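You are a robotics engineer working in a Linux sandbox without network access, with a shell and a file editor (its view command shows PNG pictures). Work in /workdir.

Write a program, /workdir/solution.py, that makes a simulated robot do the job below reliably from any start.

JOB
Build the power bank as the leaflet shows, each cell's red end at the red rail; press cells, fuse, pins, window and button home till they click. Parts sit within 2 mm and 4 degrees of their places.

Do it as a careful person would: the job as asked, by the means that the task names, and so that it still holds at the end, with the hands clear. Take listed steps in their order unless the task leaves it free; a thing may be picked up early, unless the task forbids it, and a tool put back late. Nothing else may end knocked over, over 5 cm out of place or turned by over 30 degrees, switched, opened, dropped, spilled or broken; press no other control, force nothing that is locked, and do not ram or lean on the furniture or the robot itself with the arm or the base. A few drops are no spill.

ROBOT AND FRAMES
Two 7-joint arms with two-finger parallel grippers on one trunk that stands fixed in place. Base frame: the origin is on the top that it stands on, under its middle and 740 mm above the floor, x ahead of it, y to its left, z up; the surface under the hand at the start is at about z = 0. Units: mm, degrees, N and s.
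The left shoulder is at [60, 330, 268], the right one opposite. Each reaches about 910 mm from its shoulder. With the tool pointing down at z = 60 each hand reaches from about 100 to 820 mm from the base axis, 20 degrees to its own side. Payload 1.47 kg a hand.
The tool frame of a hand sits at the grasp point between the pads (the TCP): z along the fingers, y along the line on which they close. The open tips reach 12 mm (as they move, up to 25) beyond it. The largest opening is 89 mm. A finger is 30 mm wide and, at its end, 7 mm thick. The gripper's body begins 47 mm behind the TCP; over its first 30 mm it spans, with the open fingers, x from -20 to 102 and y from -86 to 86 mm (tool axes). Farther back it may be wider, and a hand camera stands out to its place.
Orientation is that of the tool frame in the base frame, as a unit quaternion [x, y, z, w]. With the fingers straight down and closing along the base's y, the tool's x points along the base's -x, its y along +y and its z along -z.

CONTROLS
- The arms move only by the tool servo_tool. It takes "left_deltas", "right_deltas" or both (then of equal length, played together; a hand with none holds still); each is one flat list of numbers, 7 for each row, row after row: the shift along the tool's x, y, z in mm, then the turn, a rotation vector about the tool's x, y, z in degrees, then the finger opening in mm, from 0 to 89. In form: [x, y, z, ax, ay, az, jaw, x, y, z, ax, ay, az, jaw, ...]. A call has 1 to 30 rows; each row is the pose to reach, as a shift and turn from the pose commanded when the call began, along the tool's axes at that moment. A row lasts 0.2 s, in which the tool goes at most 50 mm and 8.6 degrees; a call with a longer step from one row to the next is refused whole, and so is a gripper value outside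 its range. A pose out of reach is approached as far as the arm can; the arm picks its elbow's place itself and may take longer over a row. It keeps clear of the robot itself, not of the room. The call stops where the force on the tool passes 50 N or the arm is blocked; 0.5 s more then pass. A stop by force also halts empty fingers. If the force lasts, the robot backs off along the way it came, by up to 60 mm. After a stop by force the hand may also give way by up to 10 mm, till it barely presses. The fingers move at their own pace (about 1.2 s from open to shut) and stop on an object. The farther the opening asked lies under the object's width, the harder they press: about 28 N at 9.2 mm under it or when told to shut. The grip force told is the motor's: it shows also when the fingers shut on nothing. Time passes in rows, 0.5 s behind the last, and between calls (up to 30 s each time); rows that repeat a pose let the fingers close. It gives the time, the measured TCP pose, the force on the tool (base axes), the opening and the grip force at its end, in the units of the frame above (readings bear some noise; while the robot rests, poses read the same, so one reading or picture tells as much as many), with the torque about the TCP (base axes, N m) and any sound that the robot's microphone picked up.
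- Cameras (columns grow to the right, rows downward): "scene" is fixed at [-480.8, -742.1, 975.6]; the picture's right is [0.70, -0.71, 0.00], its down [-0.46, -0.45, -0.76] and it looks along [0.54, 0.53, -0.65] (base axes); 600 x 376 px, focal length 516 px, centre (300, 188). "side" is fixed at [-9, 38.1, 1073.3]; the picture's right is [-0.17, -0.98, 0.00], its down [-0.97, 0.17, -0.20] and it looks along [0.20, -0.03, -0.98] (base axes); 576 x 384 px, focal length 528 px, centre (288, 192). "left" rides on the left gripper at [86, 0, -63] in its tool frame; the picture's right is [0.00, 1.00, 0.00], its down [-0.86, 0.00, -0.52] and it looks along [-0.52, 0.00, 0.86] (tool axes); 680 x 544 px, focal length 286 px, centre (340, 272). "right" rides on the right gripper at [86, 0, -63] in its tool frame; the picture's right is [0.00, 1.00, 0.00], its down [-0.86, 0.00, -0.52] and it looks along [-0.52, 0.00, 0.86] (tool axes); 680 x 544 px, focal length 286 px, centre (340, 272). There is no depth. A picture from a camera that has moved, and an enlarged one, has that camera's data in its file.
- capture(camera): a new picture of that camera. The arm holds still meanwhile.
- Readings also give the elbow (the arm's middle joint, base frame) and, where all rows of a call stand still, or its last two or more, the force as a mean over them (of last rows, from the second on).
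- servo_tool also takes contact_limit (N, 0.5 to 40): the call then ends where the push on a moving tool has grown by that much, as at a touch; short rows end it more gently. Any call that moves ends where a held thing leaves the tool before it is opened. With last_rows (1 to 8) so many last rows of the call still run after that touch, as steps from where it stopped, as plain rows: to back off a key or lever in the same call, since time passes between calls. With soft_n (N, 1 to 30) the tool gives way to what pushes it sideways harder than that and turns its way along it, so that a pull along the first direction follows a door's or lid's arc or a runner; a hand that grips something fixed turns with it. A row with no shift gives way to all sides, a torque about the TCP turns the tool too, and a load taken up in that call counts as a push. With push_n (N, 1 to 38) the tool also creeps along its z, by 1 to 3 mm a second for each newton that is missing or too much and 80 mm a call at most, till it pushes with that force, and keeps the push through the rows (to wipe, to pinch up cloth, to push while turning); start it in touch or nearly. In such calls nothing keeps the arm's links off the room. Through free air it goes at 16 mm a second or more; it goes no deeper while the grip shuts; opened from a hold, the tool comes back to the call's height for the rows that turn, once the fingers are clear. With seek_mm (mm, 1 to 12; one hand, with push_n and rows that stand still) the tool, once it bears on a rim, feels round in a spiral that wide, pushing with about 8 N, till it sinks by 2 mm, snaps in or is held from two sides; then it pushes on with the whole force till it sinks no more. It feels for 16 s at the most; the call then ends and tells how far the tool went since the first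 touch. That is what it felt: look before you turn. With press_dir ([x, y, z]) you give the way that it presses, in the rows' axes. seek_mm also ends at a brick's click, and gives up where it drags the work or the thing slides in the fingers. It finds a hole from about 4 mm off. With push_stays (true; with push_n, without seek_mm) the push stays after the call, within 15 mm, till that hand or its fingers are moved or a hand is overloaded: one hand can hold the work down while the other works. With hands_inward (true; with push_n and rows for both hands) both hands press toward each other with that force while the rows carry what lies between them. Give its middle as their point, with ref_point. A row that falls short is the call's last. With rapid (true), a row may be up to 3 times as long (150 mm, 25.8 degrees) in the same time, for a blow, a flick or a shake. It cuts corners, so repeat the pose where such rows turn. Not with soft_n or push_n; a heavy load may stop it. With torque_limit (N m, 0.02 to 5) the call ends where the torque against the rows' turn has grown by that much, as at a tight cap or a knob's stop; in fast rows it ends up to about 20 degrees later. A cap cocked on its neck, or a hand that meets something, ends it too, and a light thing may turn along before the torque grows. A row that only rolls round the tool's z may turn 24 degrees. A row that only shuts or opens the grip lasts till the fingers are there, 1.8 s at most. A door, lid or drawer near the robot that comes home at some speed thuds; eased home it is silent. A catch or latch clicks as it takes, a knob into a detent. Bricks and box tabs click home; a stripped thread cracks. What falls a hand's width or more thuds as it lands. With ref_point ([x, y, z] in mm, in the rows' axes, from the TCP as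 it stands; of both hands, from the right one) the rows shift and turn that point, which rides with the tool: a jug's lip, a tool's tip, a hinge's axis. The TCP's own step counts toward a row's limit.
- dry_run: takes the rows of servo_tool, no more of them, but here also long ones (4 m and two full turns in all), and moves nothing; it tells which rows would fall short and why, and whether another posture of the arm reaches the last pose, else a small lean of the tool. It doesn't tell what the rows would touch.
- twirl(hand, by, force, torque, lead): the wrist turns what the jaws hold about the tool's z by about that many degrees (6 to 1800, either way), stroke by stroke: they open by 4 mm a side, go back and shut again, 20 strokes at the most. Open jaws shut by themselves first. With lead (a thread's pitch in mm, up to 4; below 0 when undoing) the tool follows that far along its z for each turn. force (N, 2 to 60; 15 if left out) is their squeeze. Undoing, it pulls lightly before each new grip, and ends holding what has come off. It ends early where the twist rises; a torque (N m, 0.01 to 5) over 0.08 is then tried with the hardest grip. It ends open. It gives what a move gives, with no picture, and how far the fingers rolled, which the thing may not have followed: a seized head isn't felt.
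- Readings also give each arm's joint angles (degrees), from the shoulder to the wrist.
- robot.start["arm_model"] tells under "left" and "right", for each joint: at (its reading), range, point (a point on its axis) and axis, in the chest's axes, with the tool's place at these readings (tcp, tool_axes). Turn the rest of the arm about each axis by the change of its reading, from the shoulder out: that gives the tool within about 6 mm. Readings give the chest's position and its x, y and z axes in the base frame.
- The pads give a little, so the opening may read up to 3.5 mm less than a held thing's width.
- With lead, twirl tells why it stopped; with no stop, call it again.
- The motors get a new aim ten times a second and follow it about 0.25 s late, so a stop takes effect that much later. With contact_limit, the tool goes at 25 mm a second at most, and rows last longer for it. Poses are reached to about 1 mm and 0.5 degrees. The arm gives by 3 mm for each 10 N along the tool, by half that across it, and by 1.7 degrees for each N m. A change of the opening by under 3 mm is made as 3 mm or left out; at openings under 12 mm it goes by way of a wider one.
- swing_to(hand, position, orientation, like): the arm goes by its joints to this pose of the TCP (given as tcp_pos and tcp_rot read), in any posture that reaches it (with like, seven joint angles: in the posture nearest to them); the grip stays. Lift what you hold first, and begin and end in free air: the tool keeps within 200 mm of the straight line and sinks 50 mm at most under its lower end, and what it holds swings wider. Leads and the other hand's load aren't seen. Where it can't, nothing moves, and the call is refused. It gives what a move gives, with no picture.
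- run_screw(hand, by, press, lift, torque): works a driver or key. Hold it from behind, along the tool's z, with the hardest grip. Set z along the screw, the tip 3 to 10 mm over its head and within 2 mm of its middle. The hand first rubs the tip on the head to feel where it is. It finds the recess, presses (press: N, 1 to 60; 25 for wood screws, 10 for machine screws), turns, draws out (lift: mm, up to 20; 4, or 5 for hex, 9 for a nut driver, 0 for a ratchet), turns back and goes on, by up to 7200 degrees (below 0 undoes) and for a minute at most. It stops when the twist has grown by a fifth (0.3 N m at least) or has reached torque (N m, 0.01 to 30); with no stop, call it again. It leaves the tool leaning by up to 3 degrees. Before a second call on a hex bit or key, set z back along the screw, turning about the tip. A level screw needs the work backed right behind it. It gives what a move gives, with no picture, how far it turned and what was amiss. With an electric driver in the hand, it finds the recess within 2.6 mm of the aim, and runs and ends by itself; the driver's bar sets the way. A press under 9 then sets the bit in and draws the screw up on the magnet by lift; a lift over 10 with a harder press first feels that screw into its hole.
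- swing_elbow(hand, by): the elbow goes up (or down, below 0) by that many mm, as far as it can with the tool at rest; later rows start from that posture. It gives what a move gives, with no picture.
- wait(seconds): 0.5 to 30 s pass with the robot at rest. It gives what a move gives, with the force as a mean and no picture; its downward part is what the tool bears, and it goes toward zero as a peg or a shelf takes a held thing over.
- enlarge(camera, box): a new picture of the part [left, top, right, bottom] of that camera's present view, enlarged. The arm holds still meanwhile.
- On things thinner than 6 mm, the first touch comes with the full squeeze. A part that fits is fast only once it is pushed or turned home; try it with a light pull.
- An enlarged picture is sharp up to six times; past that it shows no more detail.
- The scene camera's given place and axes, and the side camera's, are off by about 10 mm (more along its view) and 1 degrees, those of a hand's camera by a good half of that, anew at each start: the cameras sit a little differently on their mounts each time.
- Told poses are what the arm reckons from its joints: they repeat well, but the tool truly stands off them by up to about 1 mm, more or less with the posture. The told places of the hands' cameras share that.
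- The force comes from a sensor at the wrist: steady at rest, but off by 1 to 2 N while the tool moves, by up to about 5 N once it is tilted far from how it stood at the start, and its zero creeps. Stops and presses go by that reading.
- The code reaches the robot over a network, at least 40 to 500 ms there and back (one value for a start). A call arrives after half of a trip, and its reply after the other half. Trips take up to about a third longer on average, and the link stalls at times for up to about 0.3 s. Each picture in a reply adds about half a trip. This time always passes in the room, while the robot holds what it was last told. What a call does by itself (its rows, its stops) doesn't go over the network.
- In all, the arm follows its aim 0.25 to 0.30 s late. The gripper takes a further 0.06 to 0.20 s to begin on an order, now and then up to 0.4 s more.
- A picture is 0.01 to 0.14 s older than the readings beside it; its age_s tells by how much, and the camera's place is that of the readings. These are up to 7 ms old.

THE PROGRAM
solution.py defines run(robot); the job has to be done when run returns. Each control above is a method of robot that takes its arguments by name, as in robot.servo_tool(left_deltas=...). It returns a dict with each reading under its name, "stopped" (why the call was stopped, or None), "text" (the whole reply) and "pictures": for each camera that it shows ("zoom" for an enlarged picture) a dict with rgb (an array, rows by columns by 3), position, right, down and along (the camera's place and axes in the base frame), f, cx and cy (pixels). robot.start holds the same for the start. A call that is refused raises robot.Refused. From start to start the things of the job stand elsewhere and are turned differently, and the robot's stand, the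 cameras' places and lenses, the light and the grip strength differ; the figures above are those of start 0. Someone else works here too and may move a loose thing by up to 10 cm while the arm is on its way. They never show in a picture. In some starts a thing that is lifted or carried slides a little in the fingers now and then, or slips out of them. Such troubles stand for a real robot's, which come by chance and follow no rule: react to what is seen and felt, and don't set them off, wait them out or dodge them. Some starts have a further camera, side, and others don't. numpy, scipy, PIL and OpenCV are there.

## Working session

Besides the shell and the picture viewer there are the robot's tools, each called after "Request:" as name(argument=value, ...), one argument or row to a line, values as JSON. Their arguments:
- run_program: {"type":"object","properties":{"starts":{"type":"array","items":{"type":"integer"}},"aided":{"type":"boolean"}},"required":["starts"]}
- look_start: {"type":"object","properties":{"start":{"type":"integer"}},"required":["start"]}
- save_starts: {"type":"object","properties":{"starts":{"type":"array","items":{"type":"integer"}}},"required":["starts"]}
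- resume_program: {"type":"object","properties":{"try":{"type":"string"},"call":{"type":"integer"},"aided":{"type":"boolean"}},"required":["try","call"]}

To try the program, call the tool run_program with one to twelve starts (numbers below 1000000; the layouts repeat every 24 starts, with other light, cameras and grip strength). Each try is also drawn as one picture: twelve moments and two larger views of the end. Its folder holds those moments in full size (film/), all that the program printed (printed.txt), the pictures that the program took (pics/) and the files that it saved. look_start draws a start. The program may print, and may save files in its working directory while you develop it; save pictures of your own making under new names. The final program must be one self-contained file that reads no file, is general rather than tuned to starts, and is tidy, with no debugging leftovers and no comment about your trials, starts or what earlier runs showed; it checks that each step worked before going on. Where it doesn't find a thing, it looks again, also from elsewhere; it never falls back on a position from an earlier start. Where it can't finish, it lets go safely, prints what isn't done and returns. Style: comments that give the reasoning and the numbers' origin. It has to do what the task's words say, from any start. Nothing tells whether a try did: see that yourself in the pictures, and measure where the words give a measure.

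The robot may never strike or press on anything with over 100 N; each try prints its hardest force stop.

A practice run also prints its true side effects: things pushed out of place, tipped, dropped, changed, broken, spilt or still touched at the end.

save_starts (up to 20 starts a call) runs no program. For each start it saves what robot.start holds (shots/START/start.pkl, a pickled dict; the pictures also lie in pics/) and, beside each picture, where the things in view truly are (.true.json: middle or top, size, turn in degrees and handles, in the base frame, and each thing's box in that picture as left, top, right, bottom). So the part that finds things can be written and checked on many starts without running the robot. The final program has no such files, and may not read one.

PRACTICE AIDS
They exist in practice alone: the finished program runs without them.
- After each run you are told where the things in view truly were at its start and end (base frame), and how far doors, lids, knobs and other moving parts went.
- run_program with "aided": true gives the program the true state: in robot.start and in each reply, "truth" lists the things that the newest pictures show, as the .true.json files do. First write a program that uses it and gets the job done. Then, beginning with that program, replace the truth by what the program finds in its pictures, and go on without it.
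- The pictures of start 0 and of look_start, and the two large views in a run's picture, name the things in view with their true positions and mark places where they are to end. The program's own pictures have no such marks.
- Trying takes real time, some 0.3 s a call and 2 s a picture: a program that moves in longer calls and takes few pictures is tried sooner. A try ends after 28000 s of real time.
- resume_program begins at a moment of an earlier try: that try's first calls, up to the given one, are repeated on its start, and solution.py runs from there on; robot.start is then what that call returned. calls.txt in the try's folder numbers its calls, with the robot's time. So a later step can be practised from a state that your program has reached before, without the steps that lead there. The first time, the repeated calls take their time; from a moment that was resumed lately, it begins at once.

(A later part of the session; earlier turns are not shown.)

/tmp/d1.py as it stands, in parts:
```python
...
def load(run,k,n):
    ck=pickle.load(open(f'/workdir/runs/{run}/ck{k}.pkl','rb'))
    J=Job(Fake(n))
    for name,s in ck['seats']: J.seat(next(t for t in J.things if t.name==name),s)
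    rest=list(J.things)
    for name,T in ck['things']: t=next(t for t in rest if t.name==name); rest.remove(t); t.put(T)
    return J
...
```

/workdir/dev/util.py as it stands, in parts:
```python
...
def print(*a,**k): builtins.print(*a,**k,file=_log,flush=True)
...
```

```bash
cd /workdir; sed -n 331,660p dev/job.py; cat dev/util.py dev/drive.py
```

```text
        for _ in range(3):
            found.append(spots[merit.argmax()])
            merit[np.linalg.norm(spots - found[-1], axis=1) < 70] = -np.inf
        return found

    def put_down(self, part):
        """Lay a held part down so that it can be taken anew by a better grasp."""
        hand, things, walls = part.hand, self.obstacles(part), self.walls(part)
        TAG[0] = 'put_' + part.name  #DEV
        held, ways = Grasps(self.width, part.local[None], np.zeros(1)), []
        for spot in self.clearings(part):
            for up, yaw in [(up, yaw) for up in (*RESTS.get(part.name, [UP]), self.lay) for yaw in range(0, 360, 30)]:
                T = pose(turn(EZ, yaw) @ resting(up)) @ shift(*-part.middle)
                T = shift(*spot - EZ * apply(T, part.points)[:, 2].min()) @ T
                room = gaps(apply(T, part.skin)[None] + EZ, walls, 10).min()
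                if room > 2 and (found := settings(held, np.eye(4), T, 12, things, 55)):
                    ways.append(found._replace(costs=found.costs + 10 - room + angle_between(T, part.levelled(T, 0)) / 3))
        options = []
        for found in sorted(self.in_reach(hand, ways), key=lambda w: w.costs[0] + self.random.uniform(0, 6))[:30]:
            if len(options) < 8 or min(options)[0] > found.costs[0] + PUT_DOWN:
                rest = part.levelled(found.home, apply(found.home, part.points)[:, 2].min())
                options.append((found.costs[0] + self.outlook(part, rest), len(options), shift(z=found.drops[0] - 0.5) @ found.tools[0]))
        tools = [tool for *_, tool in sorted(options)[:4]]
        print('put down', part.name, len(ways), [(round(float(c)), t[:3, 3].round().tolist()) for c, _, t in sorted(options)[:3]])  #DEV
        hand.other.park()
        tool = tools[hand.travel_any([[self.above(hand, tool), tool] for tool in tools])]
        self.check_hold(part, hand.picture(around(apply(part.T, part.points), 12)))
        self.approach(hand, tool)
        self.put_downs += 1
        self.let_go(part)

    # ---- into the case

    def above(self, hand, tool):
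        """The pose straight over this one in which the hand and its load clear everything on the table."""
        return shift(z=CLUTTER_TOP + 12 - hand.lowest(tool)) @ tool

    def move_case(self):
        """Slide the case the least way to where a hand can come straight down on all its homes."""
        case, things = self.case, self.obstacles(self.case)
        self.inspect(case)
        rim = np.vstack([np.linspace(*ends, 50) for ends in box((-104, 104), (-41, 41), (3, 9)).ends])
        goals = [shift(*step) @ case.T @ spin(EZ, angle) for step in lattice(100, 10) for angle in (0, -12, 12, -24, 24)]
        costs = [max(cramped(T) + 20, 0) + 0.1 * distance(T, case.T) + 0.3 * angle_between(T, case.T) for T in goals]
        options = []
        for k in np.argsort(costs)[:250]:
            room = gaps(np.array([apply(between(case.T, goals[k], share), rim) for share in np.linspace(0, 1, 7)]), things, 20).min(axis=0)
            if room.min() > min(room[0], 2) - 0.5 and cramped(goals[k]) < cramped(case.T) - 5:
                options.append((costs[k] + 20 - room[-1], k))
        picks = pickings(case, all_grasps(case), things)
        for _, k in sorted(options)[:6]:
            plans = []
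            for hand in self.rig.arms:
                for pick in self.in_reach(hand, picks):
                    ends = goals[k] @ np.linalg.inv(pick.grasps.local)
                    sums = pick.costs + crowding(ends, pick.grasps.width, things)
                    i = sums.argmin()
                    cost = sums[i] + self.efforts(hand, [[pick.tools[i], ends[i]]], jaw=89)[0]
                    plans += [Plan(cost, hand, pick.grasps.width, pick.grasps.local[i], pick.tools[i], ends[i])] * bool(np.isfinite(cost))
            if plans:
                print('move case', round(cramped(case.T)), round(cramped(goals[k])), (goals[k] - case.T)[:3, 3], round(angle_between(goals[k], case.T)))  #DEV
                self.take(case, sorted(plans, key=lambda plan: plan.cost))
                hand, end = case.hand, goals[k] @ inv(case.local)
                try:
                    hand.servo([shift(z=1.5) @ T for T in hand.steps(hand.aim, end, 5)], contact_limit=15)
                    self.approach(hand, shift(z=-1.5) @ hand.aim)
                finally:
                    self.let_go(case)
                return self.inspect(case)

    def sight_case(self, pic, near=False):
        """Set the case's pose right by this picture. It is light, and every push shifts it by some mm. A near picture
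        shows too little of it to tell more than a fine shift."""
        case, known = self.case, self.known(self.case)
        if near:
            merit, T = case.judge(case.T, [pic], stiffness((0.6, 0.6, 0.3), 0.05), known)
        else:
            poses = [case.T @ spin(EZ, a) for a in (0, -2, 2)]
            starts = case.T, match(case.solids, poses, [pic], lattice(9, 1.5), 1.5, known)[0][1]
            merit, T = max((case.judge(T, [pic], stiffness((3, 3, 0.8), (0.15, 0.15, 2)), known) for T in starts), key=lambda f: f[0])
        print('case', 'near' * near, round(merit, 2), (offset_of(T, case.T) * (1, 1, 1, 57, 57, 57))[[0, 1, 2, 5]], pic.name[:4])  #DEV
        if merit < (0.3 if near else SURE):
            raise Failed('the case is not where it was')
        case.put(T)

    def bear_down(self, hand, goal, force):
        """Lower the hand to the goal, or till a part clicks or pushes back with that force, and ease off there.
        The arm gives sideways under a load, so each step takes back how far it has slid and yields to the drag."""
        clicks, idle = self.rig.clicks, hand.read('force')
        self.approach(hand, goal, step=2.5)
        for _ in range(24 if force else 0):
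            push, missing = hand.read('force') - idle, (goal - hand.T)[:3, 3]
            print('   push', -missing, push)  #DEV
            if self.rig.clicks > clicks or push[2] > force or missing[2] > -0.7:
                break
            dx, dy, _ = 0.7 * missing + 0.1 * push
            hand.servo([shift(dx, dy, -1.5) @ hand.aim], bearing=True)
        deepest = hand.T
        for _ in range(5):
            push = hand.read('force') - idle
            if push[2] < 3:
                break
            hand.servo([shift(*push * (0.15, 0.15, 0.4)) @ hand.aim], bearing=True)        # the arm's own give
            print('   ease', (hand.T - deepest)[:3, 3], (hand.aim - hand.T)[:3, 3], hand.read('force') - idle)  #DEV
        hand.aim = hand.T
        return deepest

    def install(self, part, seat, drop):
        """Carry the part over its home, look at both in one picture, and set it in."""
        hand, fitting = part.hand, FITTINGS[part.name]
        TAG[0] = 'set_' + part.name  #DEV

        def tool(height):
            return self.case.T @ shift(z=height) @ seat @ inv(part.local)

        hand.other.park()
        high = self.above(hand, tool(0))
        aside = self.case.T[:3, 1] * 95 * np.sign(self.case.T[:3, 1] @ (1, hand.chain.side, 0)) * (part.name == 'lid')    # it would hide the case
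        hand.travel_any([[shift(*side * aside) @ high, high, tool(drop)] for side in ((1, -1, 0.5, -0.5) if aside.any() else (0,))])
        pic = hand.picture(around(np.vstack([apply(t.T, t.points) for t in (self.case, part)]), 8))
        self.check_hold(part, pic)
        self.sight_case(pic)
        hand.line(self.above(hand, tool(0)))
        clicks = self.rig.clicks
        for nudge in NUDGES:
            if not self.approach(hand, tool(fitting.entry + 6)):
                raise Failed(f'the {part.name} met something over the case')
            pic = hand.picture(around(apply(part.T, part.points), 22))
            self.check_hold(part, pic)
            if part.name != 'lid':
                self.sight_case(pic, near=True)
            aside = shift(*self.case.T[:3, :2] @ nudge)
            hand.line(aside @ tool(fitting.entry + 2.5))
            deepest = self.bear_down(hand, aside @ tool(drop if drop else -1), fitting.force)
            over = (inv(self.case.T) @ deepest @ part.local - seat)[:3, 3]
            print('set', part.name, 'nudge', nudge, 'drop', round(drop, 1), 'over', over)  #DEV
            if self.rig.clicks > clicks or over[2] < max(drop + 1.2, fitting.sunk):
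                break
            hand.line(shift(z=fitting.entry + 5 - over[2]) @ hand.aim)
        else:
            raise Failed(f'the {part.name} does not go in')
        self.let_go(part)
        self.finish(part, seat, hand, self.rig.clicks > clicks)

    def press(self, part, seat, hand):
        """Press the part with the shut finger tips, which stand side by side along the case. Returns the hand that did."""
        x, y, z = seat[:3, 3]
        outward = 2 * np.sign(x) * (part.name == 'pin')             # the lid's side is higher than the pin
        top = (x + outward, y, z + FITTINGS[part.name].top + tip_reach(0))
        runs = [run_to(self.case.T @ pose(down(yaw), top)) for yaw in (90, -90)]
        efforts = np.array([self.efforts(h, runs, jaw=0) for h in (hand, hand.other)]) + [[0], [20]]
        hand, (high, tool) = (hand, hand.other)[efforts.argmin() // 2], runs[efforts.argmin() % 2]
        hand.other.park()
        hand.set_jaw(0)
        hand.travel([high, tool])
        hand.line(shift(z=FITTINGS[part.name].entry + 5) @ tool)
        self.bear_down(hand, shift(z=-2.5) @ tool, 32)
        hand.line(shift(z=8) @ hand.aim, step=8)
        hand.rise()
        return hand

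    def at_home(self, part, seat, pics, height=0.0):
        """How well the pictures show the part at its seat, or up to that high over it."""
        known = self.known(part)
        starts = [self.case.T @ shift(z=z) @ seat for z in np.arange(0, height + 1, 2)]
        merit, T = max((part.judge(T, pics, stiffness(0.5, 1.5), known, (1.5, 1, 0.6, 0.5)) for T in starts), key=lambda f: f[0])
        print('home', part.name, round(merit, 2), offset_of(inv(self.case.T) @ T, seat) * (1, 1, 1, 57, 57, 57), pics[-1].name[:4])  #DEV
        return merit

    def review(self, part, seat, hand, height=0.0):
        """Look whether a part that was let go is at its seat: from where the hand is and, if in doubt, from two sides."""
        TAG[0] = 'ver_' + part.name  #DEV
        part.put(self.case.T @ seat)
        hand.open_wide()
        pic = hand.picture(around(apply(self.case.T, self.case.points), 8))
        if part.name != 'lid':                                      # it hides the case
            self.sight_case(pic)
        if self.at_home(part, seat, [pic], height) < GOOD and self.at_home(part, seat, self.close_ups(part.place, part.radius + 20), height) < GOOD - 0.1:
            raise Failed(f'the {part.name} is not at its place')

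    def finish(self, part, seat, hand, clicked):
        """See that the part sits right, and press it till it clicks if it is of that kind."""
        fitting = FITTINGS[part.name]
        for _ in range(3):
            if clicked or not fitting.top:
                break
            self.review(part, seat, hand, fitting.sunk)
            clicks = self.rig.clicks
            hand = self.press(part, seat, hand)
            clicked = self.rig.clicks > clicks
        if fitting.top and not clicked:
            raise Failed(f'the {part.name} does not click')
        self.review(part, seat, hand)
        self.seat(part, seat)

    def seat(self, part, seat):
        """Count the part as a piece of the case or, with no seat, as a loose thing again."""
        if seat is None:
            part.put(self.case.T @ self.seats.pop(part))
            self.things.append(part)
        else:
            self.seats[part] = seat
            self.things.remove(part)
        self.case.solids = CASE + [s.placed(T, 1.0 if p.name == 'lid' else 0.3) for p, T in self.seats.items() for s in p.solids]

    def audit(self):
        """Before the lid hides them: see that the parts that only lie in the case are still at their places."""
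        TAG[0] = 'audit'  #DEV
        pics = self.close_ups(self.case.place, 90)
        self.sight_case(pics[-1])
        for part, seat in list(self.seats.items()):
            if not FITTINGS[part.name].top:
                self.seat(part, None)
                if self.at_home(part, seat, pics) < GOOD and self.at_home(part, seat, self.close_ups(part.place, part.radius + 20)) < GOOD - 0.1:
                    raise Failed(f'the {part.name} has left its place')
                self.seat(part, seat)

    # ---- the whole job

    def proceed(self, part):
        """With the part in a hand: set it in, or else hand it over, or else put it down to take it anew."""
        hand, held = part.hand, Grasps(self.width, part.local[None], np.zeros(1))
        ends = sorted(self.endings(part, [held], [hand])[hand], key=lambda end: end.costs[0])[:3]
        takings = sorted(self.takings(part, hand, held), key=lambda taking: taking[1].min())[:2]
        options = [(end.costs[0], self.install, (end.home, end.drops[0])) for end in ends]
        options += [(costs.min(), self.hand_over, (grasps.width, grasps.local[costs.argmin()])) for grasps, costs in takings]
        options.append((PUT_DOWN * (1 + self.put_downs), self.put_down, ()))
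        if self.put_downs > 4: raise RuntimeError('put downs')  #DEV
        for cost, step, arguments in sorted(options, key=lambda option: option[0]):
            if np.isfinite(cost) and part.hand is hand:
                print('proceed', step.__name__, round(cost, 1))  #DEV
                with contextlib.suppress(NoWay):
                    return step(part, *arguments)
        raise Failed(f'there is no way on with the {part.name}')

    def missing(self):
        """The names of the parts that aren't in yet, in their order."""
        names = list(ORDER)
        for part in self.seats:
            names.remove(part.name)
        return names

    def fetch(self, part):
        """Take the part up or else drag it into the open; whether it is held. The arms keep a wide berth of the robot's
        body, unless the part lies too near to it for that."""
        for berth in (BERTH, 0):
            self.rig.berth = berth + 4 * self.rig.balks
            self.homeward = self.endings(part, all_grasps(part), self.rig.arms)
            if not any(self.homeward.values()):
                continue
            plans = self.plans(part, PUT_DOWN * (1 + self.put_downs))
            stuck = not plans or part.misses % 3 == 2               # grasps that have failed twice won't do better now
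            if stuck and (options := self.draggings(part)):
                part.misses += bool(plans)
                self.drag(part, options)
                return False
            if plans:
                part.misses += 1
                self.pick(part, plans)
                part.misses = 0
                return True
        raise NoWay(f'no hand can bring the {part.name} home')

    def advance(self):
        """Do the next thing that brings a part nearer to its home."""
        part = next((thing for thing in self.things if thing.hand), None)
        if self.case.local is None:
            raise Failed('the case is not to be seen')
        if part is None:
            name = self.missing()[0]
            if cramped(self.case.T) > 0 and distance(self.case.T, self.tried_case) > 20:
                self.tried_case = self.case.T
                self.move_case()
            if name == 'lid':
                self.audit()
            seen = [thing for thing in self.things if thing.name == name and thing.local is not None]
            if not seen:
                raise Failed(f'no {name} is to be seen')
            part = min(seen, key=lambda thing: thing.tries)
            part.tries += 1
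            self.inspect(part)
            if not self.fetch(part):
                return
            part.tries = -1                                         # once it is in the open, it keeps its turn
        self.proceed(part)

    def recover(self, failures):
        """Lift the hands clear and find out anew where everything is."""
        for thing in self.things:
            if thing.hand and not holds(thing.hand, self.width):
                thing.hand.load = []
                thing.put(None)
        for hand in self.rig.arms:
            hand.rise()
        self.survey(min(20 * failures, 50), self.missing()[0])

    def fit_next(self):
        """Bring one more part to its home, whatever it takes."""
        self.put_downs, self.rig.berth, self.rig.balks, failures, count = 0, BERTH, 0, 0, len(self.seats)
        amiss = False
        for _ in range(30):
            try:
                if amiss:
                    self.recover(failures - 1)
                amiss = False
                self.advance()
            except Slid as failure:
                print('SLID', failure)  #DEV
            except Failed as failure:
                print('FAILED', failure)  #DEV
                failures += 1
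                if failures > 6:
                    raise
                amiss = True
            if len(self.seats) > count:
                return
        raise Failed('no headway')

    def build(self):
        self.calibrate()
        self.survey()
        while self.missing():
            self.fit_next()


def run(robot):
    job = Job(robot)
    job.build()
import pickle,time,builtins,os
np.set_printoptions(precision=2,suppress=True,linewidth=200)
_log=open('log.txt','w')
def print(*a,**k): builtins.print(*a,**k,file=_log,flush=True)
KNOWN=('clock','left_','right_','chest','left joints','right joints')
def brief(r,h,tag=''):
    t=[l for l in r['text'].split('\n') if not l.startswith(KNOWN)]
    print(tag,round(r['clock'],1),h,r[h+'_tcp_pos'],'F',r[h+'_force'],'gap',r[h+'_finger_gap'],r[h+'_finger_force'],t or '')
_n=[0]; TAG=['']
def keep(hand,shot,pic):
    _n[0]+=1; name=f'p{_n[0]:03d}_{hand.name[0]}_{TAG[0]}'
    d={k:v for k,v in shot.items() if k!='rgb'}; d.update(tool=pic.tool,mount=hand.mount,told=hand.told_mount,gap=hand.gap,oT=hand.other.T,ogap=hand.other.gap,hand=hand.name)
    pickle.dump(d,open(name+'.pkl','wb')); cv2.imwrite(name+'.png',shot['rgb'][...,::-1]); pic.name=name
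    if resource.getrusage(0).ru_maxrss>480000: print('MEMORY',resource.getrusage(0).ru_maxrss); os._exit(3)
import resource,signal
signal.alarm(5000); cv2.setNumThreads(1)
SWINGS=[]
def told_truth(job,part,tag):
    tr=job.rig.truth
    if not tr: return
    want={'case':'power bank case','lid':'power bank lid','pad':'cell pad','cell':'round cell','pin':'corner pin','torch':'torch module','fuse':'flat fuse','board':'socket board'}.get(part.name)
    c=[t for t in tr if t['name']==want or want is None and part.name in t['name']]
    if not c: return print('truth',tag,part.name,'none',set(t['name'] for t in tr))
    t=min(c,key=lambda t:np.linalg.norm(part.place-t['centre'])); tool=part.hand.T
    print('truth',tag,part.name,'off',tool[:3,:3].T@(t['centre']-part.place),'tilt',t['tilt'],round(np.degrees(np.arccos(np.clip(part.T[2,2],-1,1)))),'yaw',t['yaw'],round(np.degrees(np.arctan2(part.T[1,0],part.T[0,0]))),'g',(-tool[2,:3]).round(1))
RESUME = None
STOP = 99
def checkpoint(job):
    k = len(job.seats)
    hands = {h.name: dict(mount=h.mount, told_mount=h.told_mount, jaw=h.jaw, aim=h.aim, parked=h.parked) for h in job.rig.arms}
    start = {k: v for k, v in job.rig.first.items() if k != 'pictures'}
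    start['pictures'] = {h: job.rig.first['pictures'][h] for h in hands}
    pickle.dump(dict(start=start, hands=hands, leaflet=(job.leaflet, job.leaflet_score), k=k, calls=job.rig.calls, seats=[(p.name, s) for p, s in job.seats.items()],
                     things=[(t.name, t.local) for t in job.things]), open(f'ck{k}.pkl', 'wb'))
    pickle.dump(SWINGS, open('swings.pkl', 'wb'))
    print(f'==== {k} {(job.missing() + ["end"])[0]} call {job.rig.calls} clock {job.rig.reply["clock"]:.0f} real {time.time() - T0:.0f} cpu {time.process_time():.0f} rss {resource.getrusage(0).ru_maxrss // 1000}')
T0 = time.time()
class Proxy:
    def __init__(s, robot, start): s._r, s.start = robot, start
    def __getattr__(s, k): return getattr(s._r, k)
def run(robot):
    import traceback
    try:
        if RESUME:
            ck = pickle.loads(RESUME)
            job = Job(Proxy(robot, ck['start']))
            job.rig.first, job.rig.reply, job.rig.calls = ck['start'], robot.start, ck['calls']
            for h in job.rig.arms: h.__dict__.update(ck['hands'][h.name])
            job.leaflet, job.leaflet_score = ck['leaflet']
            for name, s in ck['seats']: job.seat(next(t for t in job.things if t.name == name), s)
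            rest = list(job.things)
            for name, T in ck['things']: t = next(t for t in rest if t.name == name); rest.remove(t); t.put(T)
        else:
            job = Job(robot); job.rig.first = robot.start
            job.calibrate(); job.survey()
        while job.missing() and len(job.seats) < STOP:
            checkpoint(job)
            job.fit_next()
        checkpoint(job)
        for h in job.rig.arms: h.park()
    except Exception:
        print(traceback.format_exc()); builtins.print(traceback.format_exc()[-200:])
```

```bash
cd /workdir; cat dev/find.py
```

```text
#IMPORTS
from eye import *
#END

UP, DOWN = (0, 0, 1), (0, 0, -1)
FLANKS = [(1, 0, 0), (-1, 0, 0), (0, 1, 0), (0, -1, 0)]


def resting(up):
    """The orientation of a thing that turns this side of it up."""
    return frame(EX if abs(unit(up)[0]) < 0.9 else EY, up)[:3, :3].T


class Thing:
    """A thing on the table or in a hand. It is found by cues: a colour, the least and most length and the least
    width of its patch, and that patch's middle on the thing. ups: the sides that it may turn up. period: the turn about
    its z axis after which it looks the same; 0 if it is round. levels: how high its lowest point may lie."""

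    def __init__(self, name, solids, cues, ups=(UP,), period=360, levels=(0, 4)):
        self.name, self.solids, self.cues, self.ups, self.period, self.levels = name, solids, cues, ups, period, levels
        self.points = np.vstack([s.points for s in solids])
        self.middle = (self.points.min(axis=0) + self.points.max(axis=0)) / 2
        self.radius = np.linalg.norm(self.points - self.middle, axis=1).max()
        self.skin = np.vstack([np.linspace(*ends, int(np.linalg.norm(ends[1] - ends[0]) / 3) + 2) for s in solids for ends in s.ends])
        self.big = self.radius > 100
        self.hand = self.local = None
        self.tries = self.misses = 0                                # how often it was its turn, and how often a grasp failed

    @property
    def T(self):
        return self.local if self.hand is None else self.hand.T @ self.local

    @property
    def place(self):
        return apply(self.T, self.middle)

    def put(self, T, hand=None):
        """Note its pose (None if it is lost), and the hand that holds it."""
        self.hand, self.local = hand, T if hand is None else inv(hand.T) @ T

    def leeway(self, height=0.7):
        return stiffness((10, 10, height), (0.1, 0.1, 10) if self.big else (4, 4, 10) if self.radius > 25 else 12)

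    def levelled(self, T, level):
        """The pose nearest to T in which it rests squarely on a level face at that height."""
        up, k = T[2, :3], np.abs(T[2, :3]).argmax()
        side = np.eye(3)[k] * np.sign(up[k]) if self.period or k == 2 else unit(up * (1, 1, 0))
        flat = pose(T[:3, :3] @ Rotation.align_vectors([up], [side])[0].as_matrix(), apply(T, self.middle)) @ shift(*-self.middle)
        return shift(z=level - apply(flat, self.points)[:, 2].min()) @ flat

    def judge(self, T, pics, prior, known, reaches=(3, 2, 1.2, 0.8, 0.5)):
        """The pose near T that close pictures show, as (merit, pose). The merit counts sharp edges and right colours alike."""
        T, share = fit(self.solids, T, pics, prior, reaches, known)
        return (share + agreement(pics, self.solids, T, blur=0.6, screens=known)[0]) / 2, T

    def locate(self, pics, spot, point, known, radius, angle=None):
        """Its best pose with that spot of it within radius of the point, as (agreement, pose). angle: that of its sides."""
        found = []
        for up in self.ups:
            period = (self.period or 1) if up in (UP, DOWN) else 360
            yaws = np.arange(0, period, min(20, 280 / self.radius))
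            if angle is not None:
                yaws = [angle + a + d for a in range(0, period, 90) for d in (-2, 0, 2)]
            poses = [pose(turn(EZ, yaw) @ resting(up), point) @ shift(*-np.asarray(spot, float)) for yaw in yaws]
            poses = [shift(z=-apply(T, self.points)[:, 2].min()) @ T for T in poses]
            found += match(self.solids, poses, pics, lattice(radius, max(1.5, radius / 6), self.levels), max(1.6, radius / 8))[:1]
        best = max(score for score, _ in found)
        poses = [fit(self.solids, T, pics, self.leeway(), screens=known)[0] for score, T in found if score > max(0.15, 0.7 * best)]
        return max([(agreement(pics, self.solids, T, blur=0.6, screens=known)[0], T) for T in poses] or [(0, None)], key=lambda f: f[0])

    def candidates(self, pics, known, tumbled=False):
        """Poses at which the pictures may show this thing, as (agreement, pose)."""
        found = []
        for colour, shortest, longest, thin, spot in self.cues:
            alike = [(solids, T) for solids, T in known if solids not in (LID_TRAY, PARTS_TRAY) and any(s.colour == colour for s in solids)]
            height, tried = np.mean(self.levels) + (spot[2] if self.big else 7), []
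            for middle, length, angle in patches(pics, colour, height, alike, thin):
                if shortest < length < longest and all(np.linalg.norm(middle - p) > 6 for p in tried):
                    tried.append(middle)
                    long = self.radius > 50
                    found.append(self.locate(best_views(pics, middle), spot, middle, known, 15 if long else 7.5, angle if long else None))
        return found


def best_views(pics, point, n=3):
    """The pictures that show this point, the steepest first."""
    showing = [pic for pic in pics if pic.inside(pic.project(point)) and np.isinf(depth_to(pic.screens, pic.eye, np.array([point - pic.eye]))[0])]
    return sorted(showing or pics, key=lambda pic: -unit(pic.eye - point)[2])[:n]


def all_things():
    """The things, in the order in which they are looked for: what is found explains its patches away."""
    rolling = [UP, (0, 1, 0.35), (0, 1, 0), (0, 1, -0.35), DOWN]
    return ([Thing('case', CASE, [('red', 70, 160, 1, (-16.5, 35.4, 18)), ('grey', 170, 250, 21, (0, 0, 12))], levels=(0,)),
             Thing('parts tray', PARTS_TRAY, [('blue', 200, 300, 3, (0, 0, 4))], levels=(0,)),
             Thing('lid tray', LID_TRAY, [('blue', 200, 300, 3, (0, 0, 4))], levels=(0,)),
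             Thing('lid', LID, [('grey', 150, 240, 21, (0, 0, 18))])]
            + [Thing('pad', PAD, [('white', 100, 160, 7, (0, 0, 5))], period=180, levels=(0, 4, 11)) for _ in range(2)]
            + [Thing('cell', CELL, [('red', 10, 45, 3, (0, 0, 27))], [(0, 1, -0.17), (0, 1, 0), (0, 1, 0.17)], 0, (0, 5)) for _ in range(6)]
            + [Thing('pin', PIN, [('orange', 8, 45, 5, (0, 0, 6))], rolling, 0) for _ in range(4)]
            + [Thing('button', BUTTON, [('red', 8, 30, 5, (0, 0, 4))], rolling, 0),
               Thing('torch', TORCH, [('yellow', 8, 30, 1, (0, 6.5, 14))]),
               Thing('fuse', FUSE, [('yellow', 8, 35, 3, (0, 0, 6))], [UP, (0, 1, 0), DOWN, (1, 0, 0)], 180, (0, 4, 5.6)),
               Thing('board', BOARD, [('black', 8, 50, 5, (0, 0, 13)), ('pcb', 15, 50, 1, (0, 3, 8))]),
               Thing('window', WINDOW, [('black', 10, 35, 7, (0, 0, 6)), ('glass', 10, 35, 7, (0, 0, 6))], period=90, levels=(0, 4, 6))])


GOOD = 0.6                                                          # the merit of a part that is plainly at the pose tried
SURE = 0.4                                                          # things agree by 0.5 to 0.9, look-alikes by less
SPOTS = (('right', (260, -300)), ('left', (240, -20)), ('left', (260, 170)), ('left', (250, 340)))     # these cover the table


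class Bench:
    """The robot, and what it knows of the things on the table."""

    def __init__(self, robot):
        self.rig = Rig(robot, Hand)
        self.things = all_things()
        self.case, *self.trays = self.things[:3]
        self.leaflet, self.leaflet_score = shift(420, -90), 0.0
        self.doubts = []                                            # (name, place) where a closer look has not borne a find out
        self.random = np.random.default_rng(2)

    def known(self, *but):
        return [(thing.solids, thing.T) for thing in self.things if thing.local is not None and thing not in but]

    def level_at(self, point):
        """The height of the table or the tray's floor under this point."""
        floors = [(tray.solids[0], apply(inv(tray.T), point)) for tray in self.trays if tray.local is not None]
        return max([floor.high[2] for floor, at in floors if (np.abs(at[:2]) < floor.high[:2]).all()], default=0)

    def overlook(self, hand, spot, stray=0.0):
        """A panorama of the table round this spot, from a viewpoint that strays by about so many mm."""
        point = np.array([*(spot + self.random.normal(0, stray, 2)), 0])
        yaws = self.random.permutation(12)[:4 if stray else 12] * 30
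        hand.go_to_any([hand.facing(point, 270, yaw, tilt, 0.1) for yaw in yaws for tilt in (15, 25)])
        pic = hand.panorama()
        pic.screens += [(thing.solids, thing.T) for thing in self.things if thing.hand]
        return pic

    def calibrate(self):
        """Find each camera's place on its hand, by its own fingers and by the case seen from all round."""
        hands = self.rig.right, self.rig.left
        for hand in hands:
            hand.find_fingers()
        for stray in (0, 30, 60, 60):
            self.search([self.overlook(hands[0], (220, -80), stray)], [self.case])
            if self.case.T is not None:
                break
        else:
            raise Failed('the case is nowhere to be seen')
        for hand in hands:
            pics = []
            for yaw in range(0, 360, 90):
                with contextlib.suppress(NoWay):
                    hand.go_to_any([hand.facing(self.case.T[:3, 3], 190, yaw + d, tilt) for d in (-30, 0, 30) for tilt in (-10, 0, 10)])
                    pics.append(hand.picture(apply(self.case.T, self.case.points * 1.1)))
            self.case.put(hand.calibrate(self.case.T, pics))

    def possible(self, thing, T):
        """Whether a thing can be there: not inside another, and not in the leaflet, which shows pictures of them all."""
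        place = apply(T, thing.middle)
        x, y, _ = apply(inv(self.leaflet), place)
        if x > 0 and abs(y) < 210 + 0.3 * x:
            return False
        if thing.big:
            return thing not in self.trays or all(t.local is None or np.linalg.norm(place - t.place) > 60 for t in self.trays)
        return gaps(apply(T, [[thing.solids[0].middle]]), self.known(thing, *self.trays) + ARM_FEET, 5).min() > 0.8

    def doubted(self, thing, T):
        """How often a thing of this kind was sought in vain at that pose."""
        return sum(name == thing.name and np.linalg.norm(apply(T, thing.middle) - place) < 12 for name, place in self.doubts)

    def find_leaflet(self, pics):
        """Place the leaflet by its white lower edge. It stands across the back of the table, turned by up to 6 degrees."""
        poses = [shift(420, -90) @ spin(EZ, a) for a in np.arange(-7, 7.1, 0.5)]
        shifts = np.array([(x, y, 0) for x in np.arange(-30, 31, 1.5) for y in range(-135, 136, 3)])
        score, T = match(LEAFLET_FOOT, poses, pics, shifts, 1.5)[0]
        print('leaflet', round(score, 2), T[:2, 3])  #DEV
        if score > self.leaflet_score:
            self.leaflet, self.leaflet_score = T, score

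    def search(self, pics, things, wanted=None):
        """Look in the pictures for those of these things that are lost; harder for those of the wanted name."""
        for name in dict.fromkeys(thing.name for thing in things if thing.local is None):
            lost = [thing for thing in things if thing.name == name and thing.local is None]
            found = [(score, T) for score, T in lost[0].candidates(pics, self.known(), name == wanted) if T is not None]
            for score, T in sorted(((score - 0.12 * self.doubted(lost[0], T), T) for score, T in found), key=lambda f: -f[0]):
                if lost and score > SURE * (0.7 if lost[0] in self.trays or name == wanted else 1) and self.possible(lost[0], T):
                    print('found', name, round(score, 2), apply(T, lost[0].middle))  #DEV
                    lost.pop().put(T)
                    continue
                print('  not', name, round(score, 2), T is not None and T[:3, 3]) if score > 0.3 else 0  #DEV

    def survey(self, stray=0.0, wanted=None):
        """Look over the whole table: forget what is no longer at its place, and find what is lost."""
        TAG[0] = 'sur'  #DEV
        pics = []
        for name, spot in SPOTS:
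            for hand in sorted(self.rig.arms, key=lambda hand: (bool(hand.load), hand.name != name)):
                with contextlib.suppress(NoWay):
                    pics.append(self.overlook(hand, spot, stray))
                    break
        if self.leaflet_score < SURE:
            self.find_leaflet(pics)
        for thing in self.things:
            if thing.local is not None and thing.hand is None:
                views = best_views(pics, thing.place)
                T = fit(thing.solids, thing.T, views, thing.leeway(), screens=self.known(thing))[0]
                if agreement(views, thing.solids, T, blur=0.6, screens=self.known(thing))[0] < 0.75 * SURE:
                    print('gone', thing.name, thing.place)  #DEV
                    thing.put(None)
        self.search(pics, self.things, wanted)

    def close_ups(self, place, reach):
        """Two close pictures of what lies within reach of this place, from sides at least 30 degrees apart."""
        hands, pics = sorted(self.rig.arms, key=lambda hand: hand.chain.side * (-170 - place[1])), []
        for hand, ranges in [(hand, ranges) for hand in hands for ranges in ((130, 160), (200, 250))]:
            views = [hand.facing(place, far + reach, yaw, tilt, 0.1) for yaw in range(0, 360, 30)
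                     for far, tilt in ((ranges[0], 0), (ranges[0], 25), (ranges[1], 45), (ranges[1], -15))]
            with contextlib.suppress(NoWay):
                while len(pics) < 2:
                    hand.go_to_any([T for T in views if all(unit((T @ hand.mount)[:3, 3] - place) @ unit(pic.eye - place) < 0.86 for pic in pics)])
                    pics.append(hand.picture(around(place[None], reach)))
        if not pics:
            raise NoWay('no camera gets there')
        return pics

    def settle(self, part, starts, pics):
        """The part's best pose in these close pictures, from these rough ones, as (merit, pose). Pictures tell the height
        and the tilt far less well than the rest, so a pose in which it rests flat on a known level has a head start."""
        known, found = self.known(part), []
        for T in starts:
            merit, free = part.judge(T, pics, part.leeway(2), known)
            sunk = -min(apply(free, part.points)[:, 2].min(), gaps(apply(free, part.points)[None], known, 3).min())
            found.append((merit - 0.1 * (len(pics) < 2) - 0.04 * max(sunk - 1, 0), free))
        free = max(found, key=lambda f: f[0])[1]
        on_tray = self.level_at(apply(free, part.middle)) > 0
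        for level in [level for level in part.levels if (level > 0) == on_tray]:
            poses = [part.levelled(T, level) for T in (free, starts[0])]
            for T in (*poses, match(part.solids, poses, pics, lattice(5, 1), 1.2, known)[0][1]):
                merit, T = part.judge(T, pics, stiffness((5, 5, 0.15), (0.05, 0.05, 5)), known)
                found.append((merit + 0.05, T))
        print('settle', part.name, len(pics), [round(f[0], 2) for f in found])  #DEV
        return max(found, key=lambda f: f[0])

    def inspect(self, part):
        """Look at a part closely, and set it and its neighbours right."""
        TAG[0] = 'look_' + part.name  #DEV
        place, reach = part.place, max(part.radius + 10, 42)
        pics = self.close_ups(place, reach)
        anew = None if part.radius > 50 else part.locate(pics, part.middle, place, self.known(part), 9)[1]
        merit, T = self.settle(part, [T for T in (part.T, anew) if T is not None], pics)
        print('inspect', part.name, round(merit, 2), place, apply(T, part.middle), 'tilt', np.degrees(np.arccos(T[2, 2])).round())  #DEV
        if merit < (SURE if self.doubted(part, part.T) else GOOD):
            self.doubts.append((part.name, place))
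            part.put(None)
            raise Failed(f'the {part.name} is not where it was')
        part.put(T)
        for thing in self.things:
            if thing is not part and thing.local is not None and thing.hand is None and np.linalg.norm(thing.place - place) < reach + thing.radius:
                T, share = fit(thing.solids, thing.T, pics, stiffness((2, 2, 0.5), (0.05, 0.05, 0.5) if thing.big else 5), screens=self.known(thing))
                if share > 0.3:
                    thing.put(T)
        return pics
```

```bash
cd /workdir; ls runs | tail -12; for d in runs/032_start13 runs/033_start47 runs/033_start13; do ls $d 2>/dev/null | head -5; done; grep -h -o "would fall short[^']*" runs/03[23]_*/log.txt | sort | uniq -c | sort -rn | head -5; python3 - <<'E'
import pickle,glob
for f in glob.glob('/workdir/runs/03[23]_*/out.pkl')[:1]:
    o=pickle.load(open(f,'rb')); print(type(o),len(o)); print(str(o[0])[:1500])
E
cat dev/fake.py dev/dry.py; grep -n "^def \|^class \|    def " dev/vis.py
```

```text
029_start13
030_start13
031_start27
031_start30
031_start37
031_start42
031_start47
032_start13
032_start9
033_start47
034_start47
035_start47
calls.txt
film
film.png
log.txt
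out.pkl
calls.txt
film
film.png
log.txt
pics
<class 'list'> 240
{'h': 'right', 'side': 1, 'gap': 37.9, 'Q': array([[ 58.43720766,  58.47936402,  24.80597665,  63.81636926,
        -13.65052167,  86.16765851,  97.24000475],
       [ 58.89056751,  58.87275365,  24.83000579,  63.09149697,
        -13.61624815,  86.43928092,  97.49888461],
       [ 59.35406361,  59.28663918,  24.85016902,  62.3244715 ,
        -13.58370872,  86.73121637,  97.75309065],
       [ 59.82358444,  59.71276218,  24.86794322,  61.53166798,
        -13.55202443,  87.03424914,  98.00372348],
       [ 60.29933278,  60.15148639,  24.88329037,  60.71227603,
        -13.52117937,  87.34865325,  98.25068768],
       [ 60.78169852,  60.60357581,  24.89612453,  59.86467827,
        -13.49116548,  87.67516096,  98.49380215],
       [ 61.27112882,  61.06990997,  24.90634633,  58.98702035,
        -13.46197495,  88.0146133 ,  98.73286241],
       [ 61.76813236,  61.55149181,  24.91384195,  58.07719432,
        -13.43359996,  88.36796388,  98.96763902],
       [ 62.2732912 ,  62.04947147,  24.91848011,  57.13278958,
        -13.40603262,  88.73630051,  99.19787266],
       [ 62.78727608,  62.56517722,  24.92010823,  56.15102958,
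        -13.37926497,  89.12087307,  99.42326782],
       [ 63.31086607,  63.10015506,  24.91854741,  55.12869047,
        -13.35328885,  89.52312952,  99.64348462],
       [ 63.84497412,  63.65622049,  24.91358586,  54.06199495,
        -13.32809575,  89.94476265,  99.85812818],
       [ 64.39068103,  64.23552708,  24.90497009,  52.94647167,
        -13.
import pickle,json,glob,numpy as np
from arm import *
np.set_printoptions(precision=1,suppress=True,linewidth=200)
class Fake:
    class Refused(Exception): pass
    def __init__(s,n=0):
        s.start=pickle.load(open(f'/workdir/shots/{n}/start.pkl','rb')); s.state=dict(s.start); s.ch={h:Chain(s.start,h) for h in('left','right')}; s.calls=0
        s.start['truth']=[t for f in glob.glob(f'/workdir/shots/{n}/pics/*.true.json') for t in json.load(open(f))['things']]
        s.state.update(stopped=None,text='')
    def put(s,h,q):
        T=s.ch[h].pose_of(q); s.state=dict(s.state); s.state.update({h+'_tcp_pos':T[:3,3],h+'_tcp_rot':Rotation.from_matrix(T[:3,:3]).as_quat(),h+'_joint angles':q}); s.calls+=1; return s.state
    def swing_to(s,hand,position,orientation,like):
        q,ok=s.ch[hand].solve(pose(Rotation.from_quat(orientation).as_matrix(),position),like); assert ok[0]; s.state['clock']+=4; return s.put(hand,q[0])
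    def servo_tool(s,**k):
        for h in s.ch:
            if h+'_deltas' in k:
                q=np.array(s.state[h+'_joint angles']); T=s.ch[h].pose_of(q)
                for r in np.reshape(k[h+'_deltas'],(-1,7)):
                    q,ok=s.ch[h].solve(T@pose(Rotation.from_rotvec(r[3:6],degrees=True).as_matrix(),r[:3]),q); q=q[0]; s.state['clock']+=.2
                s.state[h+'_finger_gap']=r[6]; s.put(h,q)
        return s.state
    def capture(s,camera): return {**s.state,'pictures':{camera:s.shot(camera)}}
    def shot(s,c):
        p=dict(s.start['pictures'][c]); T=lambda st: pose(Rotation.from_quat(st[c+'_tcp_rot']).as_matrix(),st[c+'_tcp_pos'])
        C=T(s.state)@inv(T(s.start))@pose(np.array([p['right'],p['down'],p['along']]).T,p['position']); p.update(right=C[:3,0],down=C[:3,1],along=C[:3,2],position=C[:3,3]); return p
    def enlarge(s,camera,box): return {**s.state,'pictures':{'zoom':s.shot(camera)}}
import sys,os,time,traceback,re
from fake import *
def one(n):
    d=f'/tmp/dry/{n}'; os.makedirs(d,exist_ok=True); os.chdir(d)
    g={}; exec(compile(open('/workdir/solution.py').read(),'/workdir/solution.py','exec'),g)
    robot=Fake(n); J=g['Job']; H=g['Hand']
    class P:
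        screens=property(lambda s:[1,2])
    J.check_hold=J.sight_case=J.hover=lambda *a,**k:None; J.at_home=lambda *a:1; P.name='p000'
    g['match']=lambda solids,poses,*a,**k:[(1,poses[0])]; P.T=np.eye(4); g['fit']=lambda solids,T,*a,**k:(T,1.0); g['agreement']=lambda *a,**k:[0.9]; H.picture=lambda h,*a:(lambda p:(setattr(p,'eye',(h.T@h.mount)[:3,3]),p)[1])(P())
    def survey(s,stray=0,wanted=None):
        if s.seats or s.case.local is not None: return
        s.leaflet=pickle.load(open(f'/workdir/dev/found/leaf{n}.pkl','rb'))
        for t,(name,T) in zip(s.things,pickle.load(open(f'/workdir/dev/found/{n}.pkl','rb'))):
            low=apply(T,t.points)[:,2].min(); t.put(T)
            if 'tray' in name or name=='case': t.put(t.levelled(T,0)); continue
            on=np.isfinite(g['depth_to']([(x.solids,x.T) for x in s.trays],t.place+100*EZ,-EZ[None])[0])
            lv=min([l for l in t.levels if (l>0)==on] or t.levels,key=lambda l:abs(l-low))
            if name=='pad': lv=11
            F=t.levelled(T,lv)
            if angle_between(F,T)>(8 if name in('pin','button') else 12): F=shift(z=max(0,-low))@T
            t.put(F)
    J.calibrate=lambda s:[h.park() for h in s.rig.arms]; J.survey=survey
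    def inspect(s,part): s.close_ups(part.place,max(part.radius+10,42))
    J.inspect=inspect
    co=J.close_on; W=[0]
    def close_on(s,part,hand,width,local): W[0]=width; co(s,part,hand,width,local); W[0]=0
    J.close_on=close_on
    st=robot.servo_tool; held={}
    def servo(**k):
        r=st(**k)
        for h in('left','right'):
            if h+'_deltas' in k:
                j=k[h+'_deltas'][6]
                if W[0] and j<W[0]: held[h]=W[0]
                if j>held.get(h,0): held[h]=0
                r[h+'_finger_gap']=max(j,held.get(h,0)-1)
        r['text']='heard: snap' if r['left_finger_gap']==0 or r['right_finger_gap']==0 else ''; return r
    robot.servo_tool=servo
    sw=robot.swing_to; ns=[0]
    def swing(**k): ns[0]+=1; return sw(**k)
    robot.swing_to=swing
    g['builtins']=type('B',(),{'print':staticmethod(lambda *a,**k:print(*a,**k) if 'file' in k else 0)})
    t0=time.time(); g['run'](robot); log=open('log.txt').read()
    out=''
    for block in log.split('==== ')[1:]:
        name=block.split()[1]; pl=re.findall(r"plan \[\(([\d.]+), '(.)",block); pr=re.findall(r'proceed (.)',block)+['D']*block.count('\ndrag ')+['C']*block.count('\nmove case')+['P']*block.count('PARK OFF')+['N']*block.count('NOWAY')
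        out+=name[:3]+':'+''.join(f'{h}{float(c):.0f}' for c,h in pl)+''.join(pr).replace('i','')+('!' if 'FAILED' in block else '')+' '
    err=re.findall(r'\n(\w*(?:Error|Failed|NoWay).*)',log)
    print(n,out,err or '','swings',ns[0],'t',round(time.time()-t0),set(re.findall('FAILED (.*)',log)) or '',flush=True)
if __name__=='__main__':
    from multiprocessing import Pool
    with Pool(2,maxtasksperchild=1) as p: p.map(one,[int(a) for a in sys.argv[1:]],1)
7:class Solid:
11:    def __init__(self, points, colour=None, weight=1.0, longest=np.inf):
24:    def outline(self, eye, spacing):
38:    def placed(self, T, weight=1.0):
41:    def entry(self, eye, rays):
49:def gaps(points, things, most):
67:def box(x, y, z, colour=None, bevel=0.0, corner=0.0, weight=1.0, longest=np.inf):
79:def rod(radius, z, colour=None, bevels=(0, 0), at=(0, 0), weight=1.0):
87:def band(value, low, high, soft):
100:class Picture:
103:    def __init__(self, shot, camera, screens=()):
112:    def like(self, colour):
125:    def eye(self):
128:    def project(self, points):
132:    def rays(self, pixels):
136:    def on_level(self, pixels, z):
140:    def inside(self, pixels, margin=0.0):
143:    def scale(self, point):
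148:def sample(image, pixels):
154:def depth_to(things, eye, rays):
167:def visible_outline(pic, solids, T, spacing, screens=()):
193:def find_edges(pic, pixels, normals, reach, inner=None):
218:def moved(T, change):
223:def edge_rows(pic, world, normals, origin):
231:def edge_terms(pic, solids, T, reach, screens=()):
245:def stiffness(shifts, turns, axes=np.eye(3)):
251:def offset_of(T, start):
258:def solve_edges(terms, prior, drift, slack, tolerance):
277:def fit(solids, T, pics, prior, reaches=(3, 2, 1.2, 0.8, 0.8), screens=(), middle=None):
293:def lattice(radius, step, heights=(0,)):
299:def agreement(pics, solids, T, shifts=np.zeros((1, 3)), blur=1.0, screens=()):
323:def match(solids, poses, pics, shifts, blur=1.0, screens=()):
332:def uncovered(pic, things, margin=2.5):
348:def from_above(pic, image, z):
356:def patches(pics, colour, z, known=(), thin=1):
```

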